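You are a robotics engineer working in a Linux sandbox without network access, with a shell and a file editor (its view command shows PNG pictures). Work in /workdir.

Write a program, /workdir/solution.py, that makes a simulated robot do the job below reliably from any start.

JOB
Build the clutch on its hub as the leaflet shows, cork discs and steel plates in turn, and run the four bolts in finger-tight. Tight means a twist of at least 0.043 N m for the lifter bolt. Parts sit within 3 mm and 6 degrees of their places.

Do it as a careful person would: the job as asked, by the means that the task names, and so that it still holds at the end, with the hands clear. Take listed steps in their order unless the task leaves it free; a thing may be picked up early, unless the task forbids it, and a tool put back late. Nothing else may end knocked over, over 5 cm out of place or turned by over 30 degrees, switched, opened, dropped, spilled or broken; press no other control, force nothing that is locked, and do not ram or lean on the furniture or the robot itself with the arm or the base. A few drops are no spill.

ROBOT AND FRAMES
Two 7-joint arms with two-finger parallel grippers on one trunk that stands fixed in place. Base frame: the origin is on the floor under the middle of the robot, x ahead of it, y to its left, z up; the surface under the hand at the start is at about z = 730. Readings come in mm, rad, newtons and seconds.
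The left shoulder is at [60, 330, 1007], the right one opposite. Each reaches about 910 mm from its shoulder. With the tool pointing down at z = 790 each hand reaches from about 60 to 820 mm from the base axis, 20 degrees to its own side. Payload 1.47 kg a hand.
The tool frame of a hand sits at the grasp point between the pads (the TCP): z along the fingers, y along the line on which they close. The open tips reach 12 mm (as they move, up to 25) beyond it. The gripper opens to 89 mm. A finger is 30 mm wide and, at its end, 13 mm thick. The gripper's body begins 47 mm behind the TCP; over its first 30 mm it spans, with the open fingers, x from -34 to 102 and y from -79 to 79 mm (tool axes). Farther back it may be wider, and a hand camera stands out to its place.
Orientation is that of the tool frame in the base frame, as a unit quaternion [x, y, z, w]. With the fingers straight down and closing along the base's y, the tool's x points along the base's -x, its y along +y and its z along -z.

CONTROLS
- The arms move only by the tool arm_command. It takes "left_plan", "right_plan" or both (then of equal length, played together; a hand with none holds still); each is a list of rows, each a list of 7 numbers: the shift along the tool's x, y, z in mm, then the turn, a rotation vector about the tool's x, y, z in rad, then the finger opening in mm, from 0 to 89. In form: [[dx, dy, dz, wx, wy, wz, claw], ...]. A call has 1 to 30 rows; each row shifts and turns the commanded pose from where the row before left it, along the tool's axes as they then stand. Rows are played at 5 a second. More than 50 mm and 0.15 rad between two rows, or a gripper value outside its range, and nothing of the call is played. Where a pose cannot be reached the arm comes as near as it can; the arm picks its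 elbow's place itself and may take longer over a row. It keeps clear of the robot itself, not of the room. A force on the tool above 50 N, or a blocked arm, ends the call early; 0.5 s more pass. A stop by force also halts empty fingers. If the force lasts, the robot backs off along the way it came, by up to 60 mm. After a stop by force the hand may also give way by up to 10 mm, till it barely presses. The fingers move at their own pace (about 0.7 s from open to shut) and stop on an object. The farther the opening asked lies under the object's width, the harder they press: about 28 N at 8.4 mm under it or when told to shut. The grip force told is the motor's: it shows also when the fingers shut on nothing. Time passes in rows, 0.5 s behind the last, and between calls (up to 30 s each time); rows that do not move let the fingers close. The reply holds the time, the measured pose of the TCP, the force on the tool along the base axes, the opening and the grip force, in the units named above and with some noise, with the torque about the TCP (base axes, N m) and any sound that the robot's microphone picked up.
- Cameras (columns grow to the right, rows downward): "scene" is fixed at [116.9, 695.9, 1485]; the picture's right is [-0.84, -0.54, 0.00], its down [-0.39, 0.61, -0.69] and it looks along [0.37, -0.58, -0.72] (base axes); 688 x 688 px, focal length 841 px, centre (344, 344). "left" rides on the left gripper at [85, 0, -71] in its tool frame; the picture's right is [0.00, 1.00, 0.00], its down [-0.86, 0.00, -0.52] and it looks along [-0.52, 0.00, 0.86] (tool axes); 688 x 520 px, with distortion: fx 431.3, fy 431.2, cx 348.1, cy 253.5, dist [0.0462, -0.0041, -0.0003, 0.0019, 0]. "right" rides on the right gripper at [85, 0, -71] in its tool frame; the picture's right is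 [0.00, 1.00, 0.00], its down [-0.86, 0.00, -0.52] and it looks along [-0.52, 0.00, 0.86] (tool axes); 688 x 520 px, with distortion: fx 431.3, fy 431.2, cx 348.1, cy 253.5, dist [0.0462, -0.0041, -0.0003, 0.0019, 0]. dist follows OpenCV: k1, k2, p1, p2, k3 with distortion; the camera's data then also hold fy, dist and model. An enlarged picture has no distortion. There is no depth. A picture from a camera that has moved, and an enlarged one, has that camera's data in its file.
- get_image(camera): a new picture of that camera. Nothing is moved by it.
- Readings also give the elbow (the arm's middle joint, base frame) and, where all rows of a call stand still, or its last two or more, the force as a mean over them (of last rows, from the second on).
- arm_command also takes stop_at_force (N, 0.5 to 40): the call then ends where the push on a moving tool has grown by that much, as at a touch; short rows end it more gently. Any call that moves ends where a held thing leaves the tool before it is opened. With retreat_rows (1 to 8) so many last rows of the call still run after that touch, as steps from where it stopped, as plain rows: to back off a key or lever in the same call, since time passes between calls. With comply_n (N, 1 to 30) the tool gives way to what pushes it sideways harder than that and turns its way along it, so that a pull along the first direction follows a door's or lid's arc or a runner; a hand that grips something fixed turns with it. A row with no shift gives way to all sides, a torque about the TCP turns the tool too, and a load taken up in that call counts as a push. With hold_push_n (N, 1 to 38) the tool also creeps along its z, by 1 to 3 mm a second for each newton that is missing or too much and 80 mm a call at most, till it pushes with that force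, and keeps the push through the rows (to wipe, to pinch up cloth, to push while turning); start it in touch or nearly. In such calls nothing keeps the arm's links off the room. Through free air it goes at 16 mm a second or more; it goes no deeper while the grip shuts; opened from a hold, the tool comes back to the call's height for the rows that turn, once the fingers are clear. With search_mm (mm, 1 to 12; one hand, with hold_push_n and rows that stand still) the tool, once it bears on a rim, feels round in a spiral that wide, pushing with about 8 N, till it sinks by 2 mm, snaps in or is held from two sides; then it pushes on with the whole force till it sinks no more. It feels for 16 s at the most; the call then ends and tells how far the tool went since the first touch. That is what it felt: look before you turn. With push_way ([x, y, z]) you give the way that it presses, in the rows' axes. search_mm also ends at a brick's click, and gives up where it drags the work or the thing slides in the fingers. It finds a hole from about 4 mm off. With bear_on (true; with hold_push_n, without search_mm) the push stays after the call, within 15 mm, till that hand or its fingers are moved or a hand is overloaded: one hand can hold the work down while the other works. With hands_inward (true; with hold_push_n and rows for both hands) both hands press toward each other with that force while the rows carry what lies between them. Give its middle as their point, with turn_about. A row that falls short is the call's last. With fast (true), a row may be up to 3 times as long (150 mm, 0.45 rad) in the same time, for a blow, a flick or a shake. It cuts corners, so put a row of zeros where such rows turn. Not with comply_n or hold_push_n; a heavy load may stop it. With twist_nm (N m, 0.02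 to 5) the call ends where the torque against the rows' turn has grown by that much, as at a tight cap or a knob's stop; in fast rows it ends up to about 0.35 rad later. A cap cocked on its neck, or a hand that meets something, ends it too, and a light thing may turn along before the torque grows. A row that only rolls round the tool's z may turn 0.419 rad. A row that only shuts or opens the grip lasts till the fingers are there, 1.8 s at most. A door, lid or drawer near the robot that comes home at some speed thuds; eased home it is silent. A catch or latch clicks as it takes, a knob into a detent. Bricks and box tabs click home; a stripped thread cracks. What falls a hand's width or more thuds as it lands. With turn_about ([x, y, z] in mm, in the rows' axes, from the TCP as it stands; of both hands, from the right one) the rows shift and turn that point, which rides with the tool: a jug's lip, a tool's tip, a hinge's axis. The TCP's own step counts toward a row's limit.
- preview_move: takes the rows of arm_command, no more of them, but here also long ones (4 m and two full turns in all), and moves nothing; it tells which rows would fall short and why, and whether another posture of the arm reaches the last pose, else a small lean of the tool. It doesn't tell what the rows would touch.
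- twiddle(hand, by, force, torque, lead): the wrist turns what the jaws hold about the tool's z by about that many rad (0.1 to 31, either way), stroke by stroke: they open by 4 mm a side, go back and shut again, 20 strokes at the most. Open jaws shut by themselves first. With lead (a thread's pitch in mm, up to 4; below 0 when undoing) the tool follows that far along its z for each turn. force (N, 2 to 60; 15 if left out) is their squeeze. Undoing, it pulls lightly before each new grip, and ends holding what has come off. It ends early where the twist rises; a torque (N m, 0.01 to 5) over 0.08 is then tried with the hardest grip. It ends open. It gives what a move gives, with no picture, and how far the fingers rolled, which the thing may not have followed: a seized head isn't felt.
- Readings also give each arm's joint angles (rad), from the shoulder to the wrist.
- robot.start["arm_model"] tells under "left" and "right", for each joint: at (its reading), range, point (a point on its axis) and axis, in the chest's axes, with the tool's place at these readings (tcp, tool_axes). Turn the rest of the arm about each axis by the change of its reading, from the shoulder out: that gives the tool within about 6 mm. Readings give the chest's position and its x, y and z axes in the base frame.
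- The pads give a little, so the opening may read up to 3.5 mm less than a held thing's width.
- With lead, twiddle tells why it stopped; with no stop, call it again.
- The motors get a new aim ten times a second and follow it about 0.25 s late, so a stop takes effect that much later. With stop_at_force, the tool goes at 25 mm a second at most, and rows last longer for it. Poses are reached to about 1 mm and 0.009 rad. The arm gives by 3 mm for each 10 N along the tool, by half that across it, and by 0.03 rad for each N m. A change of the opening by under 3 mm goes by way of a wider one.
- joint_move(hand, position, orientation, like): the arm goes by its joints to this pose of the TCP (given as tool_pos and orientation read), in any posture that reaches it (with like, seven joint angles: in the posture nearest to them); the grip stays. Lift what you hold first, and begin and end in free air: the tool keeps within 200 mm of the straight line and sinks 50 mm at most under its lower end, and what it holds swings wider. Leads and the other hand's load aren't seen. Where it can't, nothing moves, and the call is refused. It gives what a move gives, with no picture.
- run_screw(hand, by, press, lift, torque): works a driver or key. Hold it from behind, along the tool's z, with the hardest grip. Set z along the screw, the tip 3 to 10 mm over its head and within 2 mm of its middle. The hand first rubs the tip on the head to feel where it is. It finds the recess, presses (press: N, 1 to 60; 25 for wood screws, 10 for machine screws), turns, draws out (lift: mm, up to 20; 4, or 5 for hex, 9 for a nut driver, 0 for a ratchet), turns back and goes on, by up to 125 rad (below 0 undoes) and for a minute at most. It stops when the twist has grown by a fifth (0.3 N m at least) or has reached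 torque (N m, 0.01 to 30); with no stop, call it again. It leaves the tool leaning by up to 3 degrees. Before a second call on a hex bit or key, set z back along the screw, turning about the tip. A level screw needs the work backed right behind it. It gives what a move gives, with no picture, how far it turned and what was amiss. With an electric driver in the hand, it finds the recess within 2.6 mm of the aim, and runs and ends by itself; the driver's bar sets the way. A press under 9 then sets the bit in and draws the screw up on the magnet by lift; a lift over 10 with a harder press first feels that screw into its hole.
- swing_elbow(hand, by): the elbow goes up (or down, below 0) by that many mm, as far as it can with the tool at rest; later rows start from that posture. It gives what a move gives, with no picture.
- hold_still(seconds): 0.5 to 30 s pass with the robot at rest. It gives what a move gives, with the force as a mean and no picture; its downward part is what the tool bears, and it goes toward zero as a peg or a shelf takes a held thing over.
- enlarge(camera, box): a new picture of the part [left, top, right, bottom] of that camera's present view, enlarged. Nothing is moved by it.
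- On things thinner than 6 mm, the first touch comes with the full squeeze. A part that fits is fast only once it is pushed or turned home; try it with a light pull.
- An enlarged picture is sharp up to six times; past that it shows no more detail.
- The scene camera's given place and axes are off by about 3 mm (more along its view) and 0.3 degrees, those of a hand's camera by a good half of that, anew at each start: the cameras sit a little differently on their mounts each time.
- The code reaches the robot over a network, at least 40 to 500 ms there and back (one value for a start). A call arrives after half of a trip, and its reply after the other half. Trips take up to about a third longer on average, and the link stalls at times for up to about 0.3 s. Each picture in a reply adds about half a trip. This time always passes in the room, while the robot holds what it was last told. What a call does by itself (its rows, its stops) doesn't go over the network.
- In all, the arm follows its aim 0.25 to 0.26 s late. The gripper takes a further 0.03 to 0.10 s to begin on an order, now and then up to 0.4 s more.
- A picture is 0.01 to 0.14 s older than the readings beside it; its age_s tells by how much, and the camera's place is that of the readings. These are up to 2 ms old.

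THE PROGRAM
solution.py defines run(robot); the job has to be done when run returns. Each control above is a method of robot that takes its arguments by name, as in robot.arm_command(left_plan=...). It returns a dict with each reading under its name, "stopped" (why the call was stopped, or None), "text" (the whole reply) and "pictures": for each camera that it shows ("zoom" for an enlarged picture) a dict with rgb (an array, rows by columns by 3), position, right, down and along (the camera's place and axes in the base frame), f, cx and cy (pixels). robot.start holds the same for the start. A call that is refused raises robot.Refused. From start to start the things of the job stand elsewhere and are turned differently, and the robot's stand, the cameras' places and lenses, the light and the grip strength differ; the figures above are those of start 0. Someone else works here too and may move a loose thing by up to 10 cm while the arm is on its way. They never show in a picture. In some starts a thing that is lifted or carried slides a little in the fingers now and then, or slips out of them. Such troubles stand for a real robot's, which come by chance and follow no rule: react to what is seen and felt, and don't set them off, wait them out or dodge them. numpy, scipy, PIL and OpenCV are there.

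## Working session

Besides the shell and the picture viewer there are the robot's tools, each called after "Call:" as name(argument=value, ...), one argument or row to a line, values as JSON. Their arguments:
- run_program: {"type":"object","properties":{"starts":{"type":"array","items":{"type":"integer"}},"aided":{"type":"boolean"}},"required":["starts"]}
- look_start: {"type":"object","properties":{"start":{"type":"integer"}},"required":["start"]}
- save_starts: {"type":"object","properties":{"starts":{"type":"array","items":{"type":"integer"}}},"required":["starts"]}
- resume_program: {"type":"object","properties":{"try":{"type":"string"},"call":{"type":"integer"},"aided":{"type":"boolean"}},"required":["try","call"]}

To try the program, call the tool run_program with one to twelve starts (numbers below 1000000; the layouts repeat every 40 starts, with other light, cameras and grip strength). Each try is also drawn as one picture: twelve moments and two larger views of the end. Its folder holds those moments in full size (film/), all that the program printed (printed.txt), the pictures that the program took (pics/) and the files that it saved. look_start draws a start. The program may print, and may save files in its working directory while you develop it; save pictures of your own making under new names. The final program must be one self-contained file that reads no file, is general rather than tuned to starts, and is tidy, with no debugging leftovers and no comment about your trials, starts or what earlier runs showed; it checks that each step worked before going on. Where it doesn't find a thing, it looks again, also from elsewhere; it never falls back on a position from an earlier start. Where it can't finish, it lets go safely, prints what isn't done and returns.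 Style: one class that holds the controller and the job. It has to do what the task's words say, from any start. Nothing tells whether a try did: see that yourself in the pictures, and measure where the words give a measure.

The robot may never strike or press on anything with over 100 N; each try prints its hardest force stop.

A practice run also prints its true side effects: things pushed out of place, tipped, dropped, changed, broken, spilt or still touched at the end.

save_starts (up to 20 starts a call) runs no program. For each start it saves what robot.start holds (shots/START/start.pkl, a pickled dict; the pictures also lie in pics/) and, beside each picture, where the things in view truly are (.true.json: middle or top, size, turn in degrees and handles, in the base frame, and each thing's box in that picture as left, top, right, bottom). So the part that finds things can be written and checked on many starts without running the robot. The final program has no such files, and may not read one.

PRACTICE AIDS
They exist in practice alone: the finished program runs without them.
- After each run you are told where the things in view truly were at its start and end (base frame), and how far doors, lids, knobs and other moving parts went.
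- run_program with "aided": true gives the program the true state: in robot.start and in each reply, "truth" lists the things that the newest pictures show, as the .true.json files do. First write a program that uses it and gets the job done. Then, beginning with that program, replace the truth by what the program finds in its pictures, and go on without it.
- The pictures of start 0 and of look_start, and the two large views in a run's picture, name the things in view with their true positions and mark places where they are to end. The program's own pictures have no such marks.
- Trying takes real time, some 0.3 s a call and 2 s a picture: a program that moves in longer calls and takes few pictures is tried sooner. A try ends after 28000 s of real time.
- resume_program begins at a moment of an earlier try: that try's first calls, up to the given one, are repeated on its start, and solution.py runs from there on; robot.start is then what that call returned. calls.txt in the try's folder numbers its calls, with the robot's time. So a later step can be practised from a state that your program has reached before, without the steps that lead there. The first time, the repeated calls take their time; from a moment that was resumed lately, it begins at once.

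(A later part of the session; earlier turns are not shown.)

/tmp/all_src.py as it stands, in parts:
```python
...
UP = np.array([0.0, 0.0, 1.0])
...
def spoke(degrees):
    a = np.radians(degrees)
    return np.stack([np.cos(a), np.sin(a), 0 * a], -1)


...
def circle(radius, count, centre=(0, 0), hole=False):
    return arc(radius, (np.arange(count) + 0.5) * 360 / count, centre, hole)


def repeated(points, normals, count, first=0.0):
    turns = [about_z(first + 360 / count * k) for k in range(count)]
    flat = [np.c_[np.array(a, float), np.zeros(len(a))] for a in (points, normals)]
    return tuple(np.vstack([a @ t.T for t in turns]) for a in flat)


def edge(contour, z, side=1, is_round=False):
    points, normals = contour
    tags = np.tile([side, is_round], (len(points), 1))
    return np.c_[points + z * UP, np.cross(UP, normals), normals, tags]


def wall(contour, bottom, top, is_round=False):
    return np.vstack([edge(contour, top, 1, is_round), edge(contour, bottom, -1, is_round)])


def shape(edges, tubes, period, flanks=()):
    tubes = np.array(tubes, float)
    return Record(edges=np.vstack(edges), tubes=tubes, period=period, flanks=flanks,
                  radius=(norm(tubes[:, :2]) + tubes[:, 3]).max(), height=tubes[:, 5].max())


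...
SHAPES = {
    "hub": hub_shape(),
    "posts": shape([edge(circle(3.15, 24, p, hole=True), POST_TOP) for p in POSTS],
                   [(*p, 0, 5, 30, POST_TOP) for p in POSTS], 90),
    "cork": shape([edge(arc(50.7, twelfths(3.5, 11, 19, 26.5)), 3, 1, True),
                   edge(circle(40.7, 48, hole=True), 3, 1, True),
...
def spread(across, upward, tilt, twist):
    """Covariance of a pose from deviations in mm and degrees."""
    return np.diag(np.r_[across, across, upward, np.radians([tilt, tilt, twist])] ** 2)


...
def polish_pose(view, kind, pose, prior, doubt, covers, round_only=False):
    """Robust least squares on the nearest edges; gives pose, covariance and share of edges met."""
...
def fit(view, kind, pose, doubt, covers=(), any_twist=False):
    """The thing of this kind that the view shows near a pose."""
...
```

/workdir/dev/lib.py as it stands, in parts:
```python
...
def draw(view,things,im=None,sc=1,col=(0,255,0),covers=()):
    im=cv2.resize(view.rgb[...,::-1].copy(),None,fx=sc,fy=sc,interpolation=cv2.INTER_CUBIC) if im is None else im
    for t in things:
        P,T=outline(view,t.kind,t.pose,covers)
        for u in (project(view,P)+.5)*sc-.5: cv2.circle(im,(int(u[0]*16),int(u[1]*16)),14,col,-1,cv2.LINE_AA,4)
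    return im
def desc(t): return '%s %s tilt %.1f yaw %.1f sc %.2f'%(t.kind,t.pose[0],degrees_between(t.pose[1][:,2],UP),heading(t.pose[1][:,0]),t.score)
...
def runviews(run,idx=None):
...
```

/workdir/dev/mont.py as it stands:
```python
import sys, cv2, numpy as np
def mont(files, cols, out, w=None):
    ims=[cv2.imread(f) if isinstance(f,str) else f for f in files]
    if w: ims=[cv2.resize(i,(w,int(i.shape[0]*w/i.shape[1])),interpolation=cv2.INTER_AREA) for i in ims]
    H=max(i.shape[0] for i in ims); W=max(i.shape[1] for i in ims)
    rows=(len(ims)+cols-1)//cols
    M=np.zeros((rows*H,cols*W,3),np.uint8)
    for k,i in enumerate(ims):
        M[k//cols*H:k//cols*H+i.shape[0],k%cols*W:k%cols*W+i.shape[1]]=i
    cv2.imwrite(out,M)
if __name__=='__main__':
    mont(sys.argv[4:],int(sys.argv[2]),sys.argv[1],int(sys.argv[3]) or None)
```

```bash
cd /workdir/dev; cat > q.py <<'EOF'
from lib import *
V=runviews('032',[9,10,11,12]); ims=[]
for i in (10,11):
    v=V[i]; t=fit(v,'bolt',(np.array([332.3,49.3,730.]),np.eye(3)),spread(1,1,.3,1)); print(desc(t)); ims.append(draw(v,[t],sc=1.4)[40:700,200:760])
v=runviews('034')[1]; t=fit(v,'bolt',(np.array([445,-10.5,799.]),np.eye(3)),spread(1,1,.3,1)); print(desc(t)); ims.append(draw(v,[t],sc=2.4)[380:1040,520:1080])
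mont(ims,3,'/workdir/view/a.png',600)
EOF
python3 q.py
```

```text
bolt [332.21  49.02 729.8 ] tilt 0.0 yaw -0.0 sc 0.49
bolt [332.24  49.51 729.9 ] tilt 0.0 yaw -0.0 sc 0.50
bolt [444.82 -10.4  798.65] tilt 0.0 yaw -0.0 sc 0.41
```

View /workdir/view/a.png

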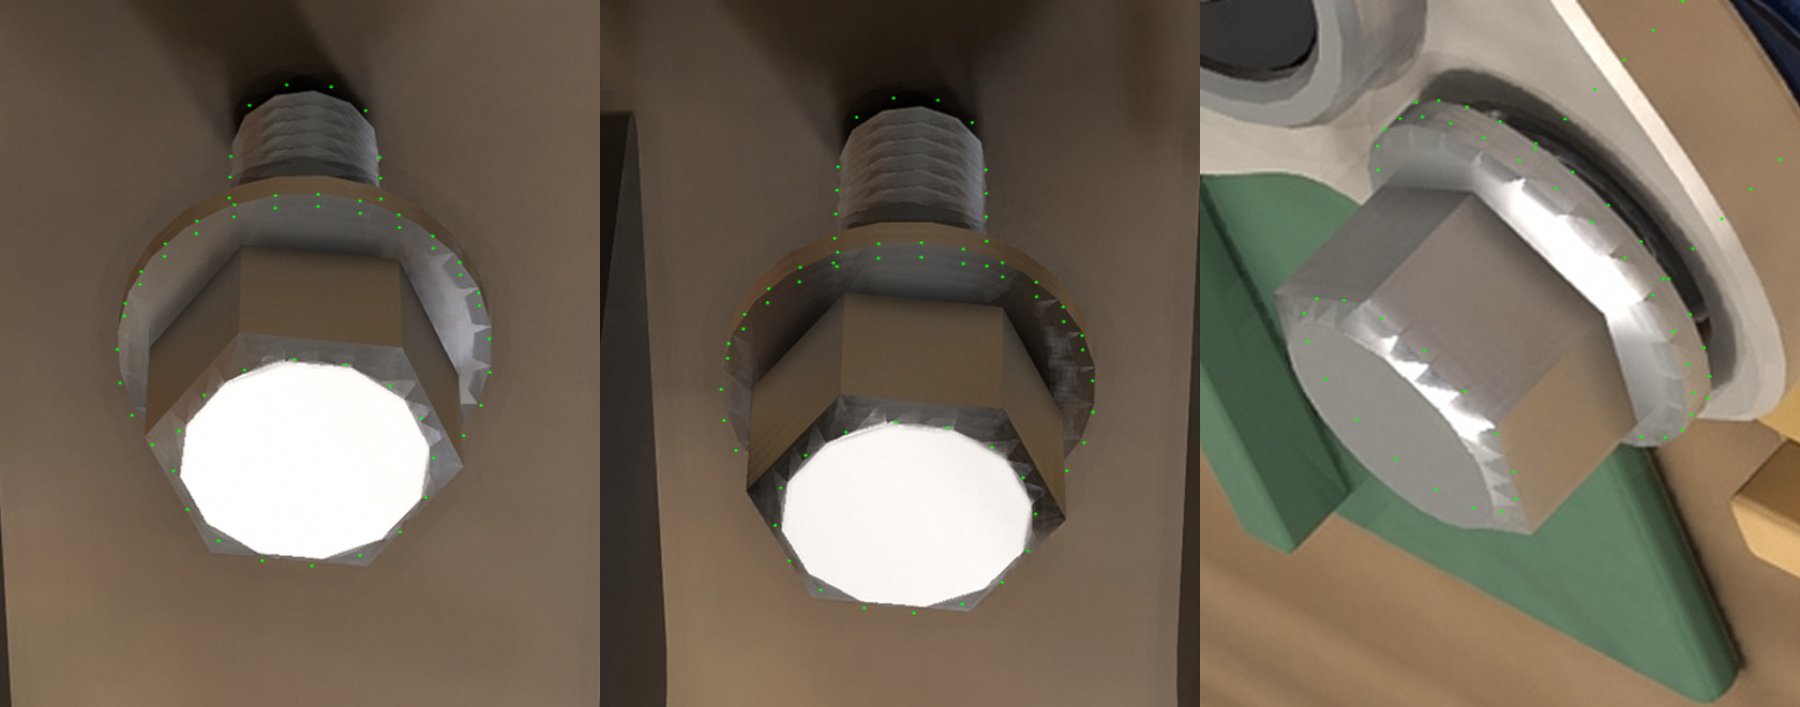

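```bash
cd /workdir/dev; cat > q.py <<'EOF'
from lib import *
def bolt(p):
    rt,zt,rf,z0,z1,af,zh,rc,ztip,rtip=p
    h=af/2; side=h*np.tan(np.pi/6)
    hexa=repeated([(h,y*side) for y in(-.6,0,.6)],[(1,0)]*3,6)
    corners=np.array([[*(spoke(30.+60*k)*h/np.cos(np.pi/6)+z*UP),*UP,*spoke(30.+60*k+s),0,0] for k in range(6) for z,s in((16.5,-25),(17.7,25),(18.9,-25),(20.1,25))])
    return shape([edge(circle(rt,16),zt,1,True),wall(circle(rf,28),z0,z1,True),edge(circle(rtip,10),ztip,-1,True),edge(hexa,zh),corners],
      [(0,0,0,3,0,z0),(0,0,0,7,z0,z1),(0,0,0,5.2,z1,zh)],60,[(0,0,rc,1.5,13)])
V=runviews('032',[9,10,11,12,13,14]); W=runviews('034')[1]; X=runviews('033')
cases=[(V[9],[332.3,49.5,730]),(V[10],[332.3,49.3,730]),(V[11],[332.3,49.3,730]),(V[12],[332.3,49.3,756]),(W,[445,-10.5,799.]),(X[4],[444.5,-10,799.]),(X[2],[444.5,-10,802.])]
p=np.array([4.45,22,7,14,15,10,21.4,2.95,.9,2.9]); SHAPES['bolt']=bolt(p); F=[]
star=Record(kind='star',pose=(np.array([430,-25.3,806.2]),np.eye(3)))
for v,x in cases:
    cov=[star] if x[2]>790 else []
    t=fit(v,'bolt',(np.array(x,float),np.eye(3)),spread(1,1,1,3),cov,True); print(desc(t)); F.append((v,t.pose,cov))
def score(p):
    SHAPES['bolt']=bolt(p); return np.mean([polish_pose(v,'bolt',P,P,spread(1,1,1,3),cov)[2] for v,P,cov in F])
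best=score(p); print(best)
for st in (.3,.15,.15,.08):
    for i in (0,2,3,4,5,6,7,8):
        for s in (1,-1):
            while 1:
                q=p.copy(); q[i]+=s*st; sc=score(q)
                if sc>best+1e-3: best,p=sc,q
                else: break
print(best,p); SHAPES['bolt']=bolt(p); T=[fit(v,'bolt',P,spread(1,1,1,3),cov) for v,P,cov in F]
for t in T: print(desc(t))
mont([draw(cases[1][0],[T[1]],sc=1.4)[40:700,200:760],draw(cases[3][0],[T[3]],sc=1.4)[20:680,200:760],draw(W,[T[4]],sc=2.4,covers=[star])[380:1040,520:1080]],3,'/workdir/view/a.png',500)
EOF
python3 q.py
```

```text
bolt [332.29  49.58 729.7 ] tilt 0.1 yaw 6.3 sc 0.72
bolt [332.21  49.05 728.72] tilt 0.2 yaw 8.6 sc 0.73
bolt [332.21  49.39 728.95] tilt 0.1 yaw 8.2 sc 0.71
bolt [331.81  49.02 755.03] tilt 0.7 yaw 8.1 sc 0.66
bolt [444.84 -10.38 798.69] tilt 0.1 yaw 21.4 sc 0.64
bolt [444.16 -10.2  798.36] tilt 0.0 yaw 20.7 sc 0.77
bolt [444.5  -10.27 802.04] tilt 0.1 yaw -25.9 sc 0.79
0.7338597252356538
0.7559019202779431 [ 4.45 22.    7.   14.   15.15 10.   21.4   2.65  0.9   2.9 ]
bolt [332.29  49.59 729.36] tilt 0.1 yaw 7.4 sc 0.73
bolt [332.27  49.27 728.34] tilt 0.1 yaw 8.4 sc 0.78
bolt [332.29  49.64 728.63] tilt 0.2 yaw 8.3 sc 0.74
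bolt [331.89  49.19 754.84] tilt 0.8 yaw 8.3 sc 0.77
bolt [444.82 -10.42 798.67] tilt 0.1 yaw 21.1 sc 0.66
bolt [444.06 -10.02 798.05] tilt 0.1 yaw 20.9 sc 0.80
bolt [444.56 -10.39 801.86] tilt 0.2 yaw -25.3 sc 0.81
```

View /workdir/view/a.png

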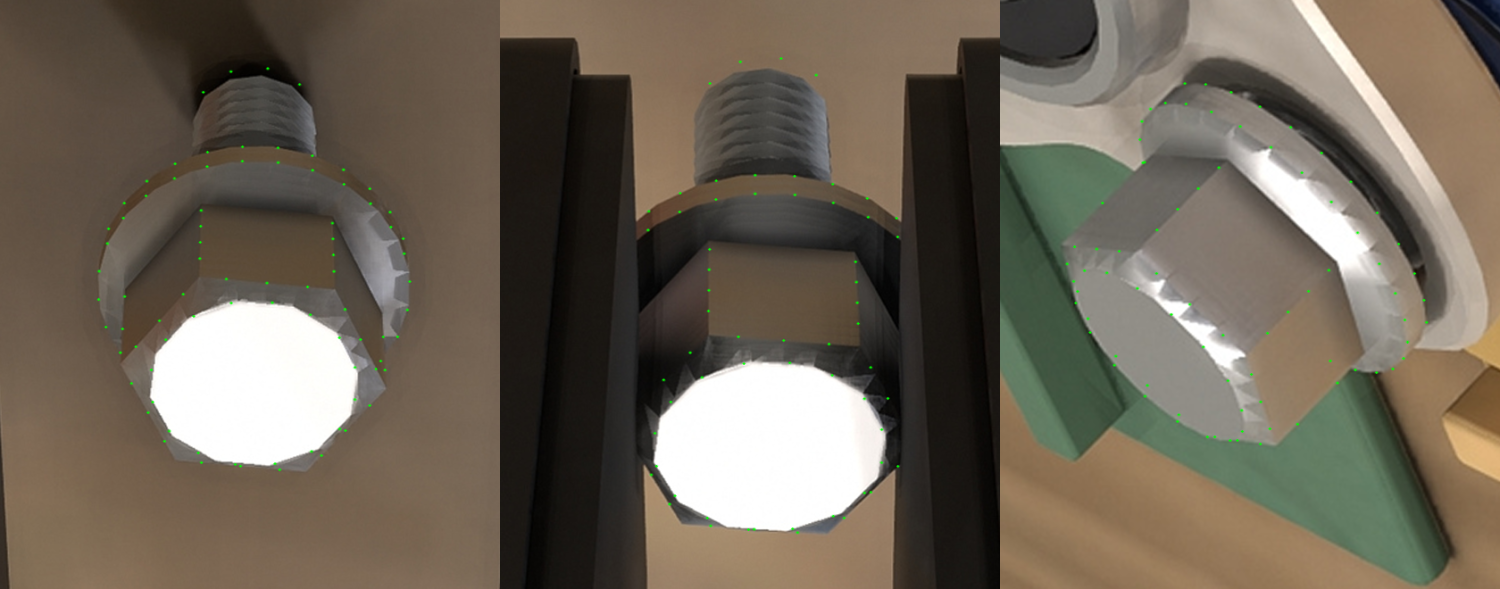

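```bash
cd /workdir && ls . src dev && wc -l src/*.py dev/*.py && cat src/a_base.py src/b_shapes.py
```

```text
.:
dev
pics
runs
shots
solution.py
src
start0
view

dev:
__pycache__
build.py
e1.py
e2.py
e3.py
e4.py
e5.py
e6.py
e7.py
e8.py
fake.py
hooks.py
lib.py
m_hub.py
m_noise.py
m_parts.py
meas.py
mont.py
noise.pkl
q.py
show.py
t1.py
t2.py
t3.py
t4.py
t5.py
t6.py
t7.py
t8.py
t9.py
truth.py
x1.py
x2.py
x3.py
x4.py
x5.py
xlib.py

src:
a_base.py
b_shapes.py
c_fit.py
d_hand.py
e_room.py
m_core.py
n_travel.py
p_handle.py
    98 src/a_base.py
   116 src/b_shapes.py
   246 src/c_fit.py
   118 src/d_hand.py
   115 src/e_room.py
   136 src/m_core.py
   131 src/n_travel.py
   191 src/p_handle.py
    10 dev/build.py
    16 dev/e1.py
    30 dev/e2.py
    13 dev/e3.py
    11 dev/e4.py
    52 dev/e5.py
    56 dev/e6.py
    32 dev/e7.py
    34 dev/e8.py
     8 dev/fake.py
    43 dev/hooks.py
    38 dev/lib.py
    21 dev/m_hub.py
    32 dev/m_noise.py
    25 dev/m_parts.py
    54 dev/meas.py
    12 dev/mont.py
    28 dev/q.py
     3 dev/show.py
    22 dev/t1.py
    15 dev/t2.py
     7 dev/t3.py
    41 dev/t4.py
    32 dev/t5.py
    15 dev/t6.py
     6 dev/t7.py
    29 dev/t8.py
    11 dev/t9.py
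     7 dev/truth.py
    51 dev/x1.py
    27 dev/x2.py
    28 dev/x3.py
     6 dev/x4.py
    16 dev/x5.py
    39 dev/xlib.py
  2021 total
"""Builds a multi-plate clutch on its hub with two arms and their hand cameras.

Lengths are in mm, angles in radians unless a name or a docstring says degrees.
A pose is a pair (position, rotation matrix).
"""
from bisect import bisect
from itertools import islice, product
from operator import attrgetter, itemgetter
from types import SimpleNamespace as Record

import cv2
import numpy as np
from scipy.spatial.distance import cdist
from scipy.spatial.transform import Rotation

HANDS = ("left", "right")
RINGS, SLIM = ("cork", "steel"), ("spring", "bolt")
UP = np.array([0.0, 0.0, 1.0])
FINGERS_DOWN = np.diag([-1.0, 1.0, -1.0])
TABLE = 730.0
RIB_TOP = TABLE + 13
LEVELS = (TABLE, TABLE + 6, RIB_TOP)
CRUISE = TABLE + 115
HOVER = 15.0


# ---------------------------------------------------------------- geometry

def unit(v):
    v = np.asarray(v, float)
    return v / np.maximum(np.linalg.norm(v, axis=-1, keepdims=True), 1e-9)


def norm(v):
    return np.linalg.norm(v, axis=-1)


def turn(vector):
    """Rotation matrix of a rotation vector."""
    return cv2.Rodrigues(np.array(vector, float))[0]


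def turn_of(matrix):
    return Rotation.from_matrix(matrix).as_rotvec()


def about_x(degrees):
    return turn([np.radians(degrees), 0, 0])


def about_y(degrees):
    return turn([0, np.radians(degrees), 0])


def about_z(degrees):
    return turn([0, 0, np.radians(degrees)])


def swing(start, end):
    """The shortest rotation that takes one direction to another."""
    axis = np.cross(unit(start), unit(end))
    if norm(axis) < 1e-9:
        axis = np.cross(unit(start), [0.6, 0.8, 0.0]) * 1e-8
    return turn(unit(axis * 1e6) * np.arctan2(norm(axis), unit(start) @ unit(end)))


def degrees_between(a, b):
    return np.degrees(np.arccos(np.clip(unit(a) @ unit(b), -1, 1)))


def wrap(value, period=360.0):
    return (value + period / 2) % period - period / 2


def heading(v):
    """Degrees from the x axis to a vector, seen from above."""
    return np.degrees(np.arctan2(v[1], v[0]))


def spoke(degrees):
    a = np.radians(degrees)
    return np.stack([np.cos(a), np.sin(a), 0 * a], -1)


def to_world(pose, points):
    return np.asarray(points, float) @ pose[1].T + pose[0]


def to_local(pose, points):
    return (np.asarray(points, float) - pose[0]) @ pose[1]


def compose(outer, inner):
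    return to_world(outer, inner[0]), outer[1] @ inner[1]


def inverse(pose):
    return -pose[1].T @ pose[0], pose[1].T


# ------------------------------------------------------------------ shapes
# A shape has its origin under its middle and z along its axis. It is a set of
# edge points (place, tangent, normal of the wall, +1 for an upper edge or -1
# for a lower one, 1 if the edge looks the same at any turn about z) and a set
# of tubes (x, y, inner radius, outer radius, bottom, top) that hide edges.

def arc(radius, degrees, centre=(0, 0), hole=False):
    """Points of a circle at the given angles, with the normals of its wall."""
    way = spoke(np.asarray(degrees, float).ravel())
    return way * radius + [*centre, 0], -way if hole else way


def circle(radius, count, centre=(0, 0), hole=False):
    return arc(radius, (np.arange(count) + 0.5) * 360 / count, centre, hole)


def repeated(points, normals, count, first=0.0):
    turns = [about_z(first + 360 / count * k) for k in range(count)]
    flat = [np.c_[np.array(a, float), np.zeros(len(a))] for a in (points, normals)]
    return tuple(np.vstack([a @ t.T for t in turns]) for a in flat)


def edge(contour, z, side=1, is_round=False):
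    points, normals = contour
    tags = np.tile([side, is_round], (len(points), 1))
    return np.c_[points + z * UP, np.cross(UP, normals), normals, tags]


def wall(contour, bottom, top, is_round=False):
    return np.vstack([edge(contour, top, 1, is_round), edge(contour, bottom, -1, is_round)])


def shape(edges, tubes, period, flanks=()):
    tubes = np.array(tubes, float)
    return Record(edges=np.vstack(edges), tubes=tubes, period=period, flanks=flanks,
                  radius=(norm(tubes[:, :2]) + tubes[:, 3]).max(), height=tubes[:, 5].max())


def twelfths(*offsets):
    return np.add.outer(np.arange(12) * 30.0, offsets)


def teeth(root, tip, width):
    """Tips and flanks of twelve square teeth."""
    way, half, middle = np.sign(tip - root), width / 2, (root + tip) / 2
    return repeated([(tip, -half / 2), (tip, half / 2), (middle, -half), (middle, half)],
                    [(way, 0), (way, 0), (0, -1), (0, 1)], 12)


def star_rim():
    half = np.array([(20.4, 5), (22.2, 9), (23.2, 14.3), (22.5, 18.7)])
    slant = spoke(np.array([-25.0, -21, 0, 22]))[:, :2]
    return repeated([(19, 0), *half, (21.1, 21.1), *half[:, ::-1]],
                    [(1, 0), *slant, (0.707, 0.707), *slant[:, ::-1]], 4)


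def hub_shape():
    sides = ([(58.6, y) for y in range(-60, 61, 15)], [(x, 68.4) for x in range(-48, 49, 16)])
    edges = [wall(circle(51.8, 60), FLANGE_TOP - 4, FLANGE_TOP, True),
             edge(circle(36.1, 48), DRUM_TOP, 1, True),
             edge(circle(34.2, 48, hole=True), DRUM_TOP, 1, True),
             edge(repeated(sides[0], [(1, 0)] * len(sides[0]), 2), 0),
             edge(repeated(sides[1], [(0, 1)] * len(sides[1]), 2), 0)]
    edges += [edge(circle(3.15, 12, p, hole=True), POST_TOP) for p in POSTS]
    posts = [(*p, 0, 5, 30, POST_TOP) for p in POSTS]
    tubes = [(0, 0, 0, 51.8, FLANGE_TOP - 4, FLANGE_TOP), (0, 0, 34.2, 36.1, FLANGE_TOP, DRUM_TOP),
             (0, 0, 34.2, 39, FLANGE_TOP, DRUM_TOP - 6), (0, 0, 0, 25, 0, FLANGE_TOP),
             *[(*screw, 0, 7.5, 0, 5.5) for screw in SCREWS]]
    return shape(edges, tubes + posts, 180, [(*p, 5, DRUM_TOP + 2, POST_TOP - 2) for p in POSTS])


def coil(turns=5.5, end=0.9, rise=2.05, radius=6.8, low=1.08):
    """The middle of a spring's wire; the coils at its ends lie closer."""
    along = np.linspace(0, turns, int(turns * 64))
    heights = np.interp(along, [0, end, turns - end, turns], [low, low + rise, 22 - low - rise, 22 - low])
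    return radius * spoke(360 * along) + heights[:, None] * UP


COIL, WIRE = coil(), 1.06
POST = 14.85
POSTS = [(POST, POST), (-POST, -POST), (-POST, POST), (POST, -POST)]
SCREWS = list(product((-48, 48), (-58, 58)))
FLANGE, FLANGE_TOP, DRUM_TOP, POST_TOP = 51.8, 26.0, 51.8, 71.6
BASE_TOP = TABLE + 8
SHAPES = {
    "hub": hub_shape(),
    "posts": shape([edge(circle(3.15, 24, p, hole=True), POST_TOP) for p in POSTS],
                   [(*p, 0, 5, 30, POST_TOP) for p in POSTS], 90),
    "cork": shape([edge(arc(50.7, twelfths(3.5, 11, 19, 26.5)), 3, 1, True),
                   edge(circle(40.7, 48, hole=True), 3, 1, True),
                   edge(circle(40.05, 48, hole=True), 2.1, 1, True),
                   edge(circle(40.05, 48, hole=True), 0.7, -1, True),
                   edge(teeth(52, 57, 11.2), 2.3)],
                  [(0, 0, 40.1, 51, 0, 3)], 30),
    "steel": shape([wall(circle(51.1, 72), 0, 2, True),
                    wall(arc(40.2, twelfths(8, 15, 22), hole=True), 0, 2, True),
                    edge(teeth(40.2, 37.3, 6.2), 2)],
                   [(0, 0, 40.2, 51.1, 0, 2)], 30),
    "gold": shape([edge(circle(51.5, 60), 13.4, 1, True), edge(circle(52.9, 60), 12, 1, True),
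                   edge(circle(52.9, 60), 1, -1, True),
                   edge(circle(29.7, 40, hole=True), 12.6, 1, True),
                   edge(circle(11.3, 20, hole=True), 3.4, 1, True),
                   *[edge(circle(5.5, 12, p, hole=True), 3.4) for p in POSTS]],
                  [(0, 0, 29.3, 53, 0, 12.4), (0, 0, 11.3, 30, 0, 3.4)], 90),
    "star": shape([wall(star_rim(), 0.4, 4.7),
                   edge(circle(10.45, 28), 7.5, 1, True), edge(circle(7, 20), 7.5, 1, True),
                   *[edge(circle(5.5, 12, p, hole=True), 5) for p in POSTS]],
                  [(0, 0, 5, 13, 0, 8), *[(*p, 5.5, 8.5, 0, 5) for p in POSTS]], 90),
    "spring": shape([wall(circle(6.85, 24), 1.8, 20.2, True)], [(0, 0, 5.7, 8, 0, 22)], 360),
    "bolt": shape([edge(circle(4.65, 16), 21, 1, True), wall(circle(6.93, 28), 14, 14.8, True),
                   edge(circle(2.9, 10), 0, -1, True)],
                  [(0, 0, 0, 3, 0, 14), (0, 0, 0, 7, 14, 14.8), (0, 0, 0, 5.7, 14.8, 20.4)], 0,
                  [(0, 0, 3, 1, 13)]),
}
```

```bash
cd /workdir && cat src/c_fit.py src/d_hand.py
```

```text
# ------------------------------------------------------ pictures and fitting

def make_view(picture):
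    """A picture without distortion, with the pose of its camera."""
    u, _, v = np.linalg.svd(np.array([picture["right"], picture["down"], picture["along"]]).T)
    rgb = np.asarray(picture["rgb"])
    return Record(rgb=rgb, pose=(np.array(picture["position"], float), u @ v), focal=picture["f"],
                  centre=np.array([picture["cx"], picture["cy"]]) - 0.5, blurred={},
                  free=np.ones(rgb.shape[:2], np.uint8))


def project(view, points):
    local = to_local(view.pose, points)
    return view.centre + view.focal * local[..., :2] / np.maximum(local[..., 2:], 1.0)


def on_level(view, pixels, z):
    """Where the rays through these pixels meet the height z."""
    flat = (np.asarray(pixels, float) - view.centre) / view.focal
    rays = np.concatenate([flat, np.ones_like(flat[..., :1])], -1) @ view.pose[1].T
    return view.pose[0] + rays * ((z - view.pose[0][2]) / np.minimum(rays[..., 2], -1e-3))[..., None]


def sample(image, pixels, border=cv2.BORDER_REPLICATE):
    grid = np.asarray(pixels, np.float32)
    rows = grid.reshape(-1, grid.shape[-2] if grid.ndim > 2 else 1, 2)
    values = cv2.remap(image, rows, None, cv2.INTER_LINEAR, borderMode=border)
    return values.reshape(grid.shape[:-1] + image.shape[2:])


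def in_sight(view, points):
    """Which points fall inside the picture and beside the fingers."""
    return sample(view.free, project(view, points), cv2.BORDER_CONSTANT) > 0


def log_image(view, blur=0.8):
    if blur not in view.blurred:
        smooth = cv2.GaussianBlur(view.rgb.astype(np.float32), (0, 0), blur)
        view.blurred[blur] = np.log(smooth + 25)
    return view.blurred[blur]


def behind_tubes(points, eye, tubes, skin=0.3):
    """Which points the tubes hide from the eye; a negative skin fattens the tubes."""
    way = eye - points
    rise = np.where(abs(way[:, 2]) < 1e-6, 1e-6, way[:, 2])
    hidden = np.zeros(len(points), bool)
    for x, y, inner, outer, bottom, top in tubes:
        ends = np.sort([(bottom + skin - points[:, 2]) / rise, (top - skin - points[:, 2]) / rise], 0)
        first, last = np.clip(ends, 0, 1)
        start, flat = points[:, :2] - (x, y), way[:, :2]
        nearest = np.clip(-(start * flat).sum(1) / ((flat ** 2).sum(1) + 1e-9), first, last)
        near, *far = (norm(start + t[:, None] * flat) for t in (nearest, first, last))
        hidden |= (last > first) & (near < outer - skin) & (np.maximum(*far) > inner + skin)
    return hidden


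def behind_things(points, view, things, skin=-0.8):
    hidden = np.zeros(len(points), bool)
    for thing in things:
        hidden |= behind_tubes(to_local(thing.pose, points), to_local(thing.pose, view.pose[0]),
                               SHAPES[thing.kind].tubes, skin)
    return hidden


def spring_envelope(eye):
    """The outline of a spring at any twist: its end coils and the flanks between them."""
    ends = SHAPES["spring"].edges
    sight, sideways = unit(eye - ends[:, :3]), unit(np.cross(ends[:, 3:6], eye - ends[:, :3]))
    sideways *= WIRE * np.sign(sideways[:, 2:] * ends[:, 9:10] + 1e-9)
    facing = sight[:, 2] * ends[:, 9]
    rims = np.c_[ends[:, :3] + sideways, ends[:, 3:6]][(facing > 0) | ((sight * ends[:, 6:9]).sum(1) > 0)]
    bore = np.c_[ends[:, :3] - sideways, ends[:, 3:6]][facing > 0.45]
    flanks = flank_lines(eye, 0, 0, 7.85, 2, 20) if norm(unit(eye - 11 * UP)[:2]) > 0.3 else rims[:0]
    return np.vstack([rims, bore, flanks])


def spring_coils(eye):
    """Both sides of a spring's wire, where no other coil hides them."""
    middles, tangents = COIL[2::4], np.gradient(COIL, axis=0)[2::4]
    sideways = WIRE * unit(np.cross(tangents, eye - middles))
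    points = np.vstack([middles + sideways, middles - sideways])
    sight = unit(eye - points)
    ahead = sight @ COIL.T - (sight * points).sum(1)[:, None]
    apart = (COIL ** 2).sum(1) - 2 * points @ COIL.T + (points ** 2).sum(1)[:, None] - ahead ** 2
    hidden = ((apart < (0.95 * WIRE) ** 2) & (ahead > 0)).any(1)
    return np.c_[points, np.tile(unit(tangents), (2, 1))][~hidden]


def flank_lines(eye, x, y, radius, bottom, top):
    across = unit(np.cross(UP, eye - [x, y, 0])) * radius
    return np.array([[*(side * across + [x, y, z]), *UP] for side in (-1, 1)
                     for z in np.arange(bottom, top + 0.1, 1.5)])


def outline(view, kind, pose, covers=(), round_only=False):
    """Places and tangents of the edges of a shape that the view shows."""
    model = SHAPES[kind]
    eye = to_local(pose, view.pose[0])
    if kind == "spring":
        edges = spring_envelope(eye) if round_only else spring_coils(eye)
    else:
        edges = model.edges[model.edges[:, 10] > 0] if round_only else model.edges
        sight = unit(eye - edges[:, :3])
        edges = edges[(sight[:, 2] * edges[:, 9] > 0) | ((sight * edges[:, 6:9]).sum(1) > 0.1), :6]
        edges = np.vstack([edges] + [flank_lines(eye, *flank) for flank in model.flanks
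                                     if abs(unit(eye - [*flank[:2], flank[4]])[2]) < 0.96])
        edges = edges[~behind_tubes(edges[:, :3], eye, model.tubes)]
    points, tangents = to_world(pose, edges[:, :3]), edges[:, 3:] @ pose[1].T
    if not len(points):
        return points, tangents
    seen = in_sight(view, points) & ~behind_things(points, view, covers)
    return points[seen], tangents[seen]


def edge_frames(view, points, tangents, origin):
    """Pixels, their normals, and how far each moves along its normal as the pose changes."""
    pixels = project(view, points)
    along = unit(project(view, points + 0.1 * tangents) - pixels)
    normals = np.c_[along[:, 1], -along[:, 0]]
    depth = to_local(view.pose, points)[:, 2:]
    slope = np.c_[view.focal * normals, -((pixels - view.centre) * normals).sum(1)] / depth
    slope = slope @ view.pose[1].T
    return pixels, normals, np.c_[slope, np.cross(points - origin, slope)]


def edge_profiles(view, pixels, normals, reach, step):
    """Offsets along the normals, and the contrast found at each."""
    count = int(np.ceil(reach / step)) + 1
    offsets = np.arange(-count, count + 1) * step
    blur = 0.8 if step < 1.1 else 1.6 if step < 2.2 else 3.0
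    values = sample(log_image(view, blur), pixels[:, None] + offsets[:, None] * normals[:, None])
    return offsets[1:-1], norm(values[:, 2:] - values[:, :-2]) * (blur + 0.5) / step


def edge_worth(contrast):
    return contrast ** 2 / (contrast ** 2 + 0.15 ** 2)


def nearest_edges(view, pixels, normals, reach):
    """Offset of the best edge near each pixel, and how much it can be trusted."""
    step = max(0.5, reach / 8)
    offsets, contrast = edge_profiles(view, pixels, normals, reach * 1.3, step)
    before, here, after = contrast[:, :-2], contrast[:, 1:-1], contrast[:, 2:]
    peaks = here * (here >= before) * (here >= after)
    best = (np.sqrt(peaks) * np.exp(-(offsets[1:-1] / reach) ** 2)).argmax(1)
    rows = np.arange(len(best))
    before, here, after = before[rows, best], here[rows, best], after[rows, best]
    shift = np.clip(0.5 * (before - after) / (before - 2 * here + after - 1e-6), -0.5, 0.5)
    return offsets[1 + best] + shift * step, edge_worth(peaks[rows, best])


def moved(pose, change):
    return pose[0] + change[:3], turn(change[3:]) @ pose[1]


def change_between(start, end):
    return np.r_[end[0] - start[0], turn_of(end[1] @ start[1].T)]


def spread(across, upward, tilt, twist):
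    """Covariance of a pose from deviations in mm and degrees."""
    return np.diag(np.r_[across, across, upward, np.radians([tilt, tilt, twist])] ** 2)


def pixels_per_mm(view, point):
    return view.focal / max(to_local(view.pose, point)[2], 20.0)


def search_pose(view, kind, pose, doubt, covers, round_only):
    """Random search, coarse to fine, for the pose whose edges lie on the most contrast."""
    random = np.random.default_rng(0)
    root = np.linalg.cholesky(doubt)
    for scale in (1.0, 0.4, 0.15):
        points, tangents = outline(view, kind, pose, covers, round_only)
        if len(points) < 12:
            break
        pixels, normals, slopes = edge_frames(view, points, tangents, pose[0])
        slopes = slopes @ root * scale
        reach = min(3 * norm(slopes).max(), 120)
        if reach < 2.5:
            break
        step = max(0.7, reach / 22)
        offsets, contrast = edge_profiles(view, pixels, normals, reach, step)
        worth = edge_worth(contrast) + 0.25 * np.minimum(contrast, 1)
        worth[:, [0, -1]] = 0
        grid = np.mgrid[-3:3:41j, -3:3:41j].reshape(2, -1).T @ np.linalg.svd(slopes, False)[2][:2]
        trials, rows = np.vstack([grid, random.normal(size=(2000, 6))]), np.arange(len(points))
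        for jitter in (0.3, 0.18, 0.1, 0.05, 0):
            columns = np.rint((trials @ slopes.T - offsets[0]) / step).astype(int)
            scores = worth[rows, np.clip(columns, 0, len(offsets) - 1)].mean(1)
            elite = trials[np.argsort(0.004 * (trials ** 2).sum(1) - scores)[:25]]
            trials = np.vstack([elite, np.repeat(elite, 24, 0) + jitter * random.normal(size=(600, 6))])
        pose = moved(pose, root @ elite[0] * scale)
    return pose


def polish_pose(view, kind, pose, prior, doubt, covers, round_only=False):
    """Robust least squares on the nearest edges; gives pose, covariance and share of edges met."""
    weight = np.linalg.inv(doubt)
    fine = 0.5 + 0.12 * pixels_per_mm(view, pose[0])
    for reach in fine * np.array([3.0, 2.2, 1.6, 1.6]):
        points, tangents = outline(view, kind, pose, covers, round_only)
        if len(points) < 12:
            return pose, doubt, 0.0
        pixels, normals, slopes = edge_frames(view, points, tangents, pose[0])
        offsets, trust = nearest_edges(view, pixels, normals, reach)
        change, strayed = np.zeros(6), change_between(prior, pose)
        for _ in range(4):
            misses = offsets - slopes @ change
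            weights = trust / (1 + (misses / (0.4 * reach)) ** 2) ** 2 / (1.5 * fine) ** 2
            system = slopes.T @ (slopes * weights[:, None]) + weight
            change = np.linalg.solve(system, slopes.T @ (weights * offsets) - weight @ strayed)
        pose = moved(pose, change)
    met = trust * np.exp(-0.5 * (misses / fine) ** 2)
    return pose, np.linalg.inv(system), met.sum() / max(len(met), 30)


def best_twist(view, kind, pose, covers):
    """The turn about a shape's own axis at which its edges fit best."""
    period = SHAPES[kind].period
    reach = 1 + 0.6 * pixels_per_mm(view, pose[0])
    best = (-1.0, pose)
    for angle in np.arange(24) * period / 24 - period / 2:
        trial = (pose[0], pose[1] @ about_z(angle))
        points, tangents = outline(view, kind, trial, covers)
        if len(points) >= 12:
            offsets, trust = nearest_edges(view, *edge_frames(view, points, tangents, pose[0])[:2], reach)
            score = (trust * np.exp(-(offsets / reach) ** 2)).mean()
            if score > best[0]:
                best = (score, trial)
    return best[1]


def fit(view, kind, pose, doubt, covers=(), any_twist=False):
    """The thing of this kind that the view shows near a pose."""
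    found = search_pose(view, kind, pose, doubt, covers, any_twist)
    if any_twist:
        found, rough, _ = polish_pose(view, kind, found, pose, doubt, covers, True)
        twisted = best_twist(view, kind, found, covers)
        pose, found = (pose[0], pose[1] @ found[1].T @ twisted[1]), twisted
        found = search_pose(view, kind, found, 2 * rough + spread(0.4, 0.6, 1, 1), covers, False)
    found, doubt, score = polish_pose(view, kind, found, pose, doubt, covers)
    return Record(kind=kind, pose=found, doubt=doubt, score=score)


# ------------------------------------------------------------- hand and arm

CAMERA_WAY = unit([-0.5175, 0, 0.8557])
MOUNT = (np.array([85.0, 0, -71]), np.array([[0, 1, 0], np.cross(CAMERA_WAY, [0, 1, 0]), CAMERA_WAY]).T)
FRAME = np.array([688, 520])
LENS_FOCAL, LENS_CENTRE = 431.3, np.array([348.1, 253.5])
WIDE_OPEN = 89.0


def tip_reach(opening):
    """How far the finger tips stand beyond the tool's origin."""
    return np.sqrt(52.7 ** 2 - (opening / 2 - 9.5) ** 2) - 27.3


def hand_boxes(opening, shut=None):
    """Boxes (low corner, high corner) that the hand fills as it shuts; in its tool frame, fingers first."""
    shut = opening if shut is None else shut
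    half, tip = opening / 2, max(tip_reach(opening), tip_reach(shut))
    finger = [((-16, shut / 2, tip - 41), (16, half + 7, tip)),
              ((-8, shut / 2 + 7, tip - 50), (8, half + 14, tip - 8)),
              ((-16, half, -60), (16, half + 32, tip - 41)),
              ((-16, 0, -95), (16, 87, -43))]
    mirrored = [((x0, -y1, z0), (x1, -y0, z1)) for (x0, y0, z0), (x1, y1, z1) in finger]
    body = [((-38, -52, -160), (38, 52, -46)), ((30, -16, -102), (109, 16, -60)),
            ((-58, -25, -122), (-30, 25, -80)), ((-48, -48, -290), (48, 48, -160))]
    return np.array([box for pair in zip(finger, mirrored) for box in pair] + body, float)


def box_corners(boxes):
    return np.stack([boxes[..., corner, [0, 1, 2]] for corner in product((0, 1), repeat=3)], -2)


def finger_outline(opening):
    """Places and tangents of the fingers' outline as the hand camera sees it."""
    half, tip = opening / 2, tip_reach(opening)
    rows = []
    for side in (-1, 1):
        rows += [(x, side * half, tip - 1.2, 1, 0, 0) for x in np.arange(-10, 10.1, 1.5)]
        rows += [(-15, side * half, tip - z, 0, 0, 1) for z in np.arange(6, 26, 1.5)]
        rows += [(16, side * (half + 6.8), tip - z, 0, 0, 1) for z in np.arange(5, 17, 1.5)]
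        rows += [(15.03, side * (half + y), tip - 1.38, 0, 1, 0) for y in np.arange(3, 6.1, 0.4)]
    rows = np.array(rows)
    return rows[:, :3], rows[:, 3:]


def mount_from_fingers(views, opening):
    """The pose of a hand camera in its tool frame that puts the fingers where these views show them."""
    points, tangents = finger_outline(opening)
    shift = np.zeros(3)
    for search in (2.5, 0.5, 0):
        found = []
        for view in views:
            view.pose = (MOUNT[0] + shift, MOUNT[1])
            seen = in_sight(view, points)
            pixels, normals, slopes = edge_frames(view, points[seen], tangents[seen], 0)
            found.append((view, pixels, normals, -slopes[:, :3]))
        slopes = np.vstack([item[3] for item in found])
        if search:
            reach = 9 * search * norm(slopes).max() / 3
            profiles = [edge_profiles(*item[:3], reach, reach / 40) for item in found]
            offsets, worth = profiles[0][0], np.minimum(np.vstack([p[1] for p in profiles]), 1)
            trials = np.random.default_rng(0).normal(size=(20000, 3)) * search
            columns = np.rint((trials @ slopes.T - offsets[0]) / (reach / 40)).astype(int)
            scores = worth[np.arange(len(worth)), np.clip(columns, 0, len(offsets) - 1)].mean(1)
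            shift = shift + trials[scores.argmax()]
        else:
            offsets, trust = np.hstack([nearest_edges(*item[:3], 4.0) for item in found])
            shift = shift + np.linalg.lstsq(slopes * trust[:, None], offsets * trust, rcond=None)[0]
    return MOUNT[0] + shift, MOUNT[1]


def arm_chain(model, angles):
    """Points and axes of the joints, and the tool's pose, for these joint angles."""
    origin, axes = model.chest, np.eye(3)
    points, ways = [], []
    for way, point, angle in zip(model.axes, model.points, angles - model.at):
        points.append(axes @ point + origin)
        ways.append(axes @ way)
        step = turn(way * angle)
        origin, axes = origin + axes @ (point - step @ point), axes @ step
    return np.array(points), np.array(ways), compose((origin, axes), model.tool)


def arm_angles(model, pose, lean=0.0):
    """Joint angles for a tool pose with the elbow up and leaning inward by so many mm, or None."""
    wrist = pose[0] - 247 * pose[1][:, 2] - model.shoulder
    if norm(wrist) > 720:
        return None
    bearing = heading(wrist)
    inward = spoke(bearing + 90) * model.side
    angles = np.array([model.side * np.radians(bearing), 0.2, 0, 1.7, 0, 1.5, 0])
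    left = arm_chain(model, angles)[2][1].T @ pose[1]
    angles[6] = model.side * np.arctan2(left[1, 0] - left[0, 1], left[0, 0] + left[1, 1])
    for leaning in (False, True) if lean else (False,):
        for _ in range(30):
            points, ways, tool = arm_chain(model, angles)
            if leaning:
                row = np.r_[np.cross(ways[:3], points[3] - points[:3]) @ inward, 0, 0, 0, 0]
                off = lean - (points[3] - model.shoulder) @ inward
            else:
                row, off = np.eye(7)[2] * 200, -200 * angles[2]
            miss = np.r_[pose[0] - tool[0], 200 * turn_of(pose[1] @ tool[1].T), off]
            if norm(miss) < 0.05:
                break
            slopes = np.vstack([np.cross(ways, tool[0] - points).T, 200 * ways.T, row])
            step = np.linalg.solve(slopes.T @ slopes + 9 * np.eye(7), slopes.T @ miss)
            angles = angles + step * min(1, 0.4 / abs(step).max())
    angles[6] = wrap(angles[6], 2 * np.pi)
    inside = (angles > model.limits[:, 0] + 0.1) & (angles < model.limits[:, 1] - 0.1)
    return angles if norm(miss[:6]) < 0.3 and inside.all() and angles[3] > 0.6 else None


def forearm_edge(points, ways):
    """The least y of the right forearm, whose motor stands out sideways at the elbow."""
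    along = unit(points[4] - points[3])
    return min((points[3] - 120 * ways[3])[1] - 32, (points[3] + 100 * along - 100 * ways[3])[1] - 45)
```

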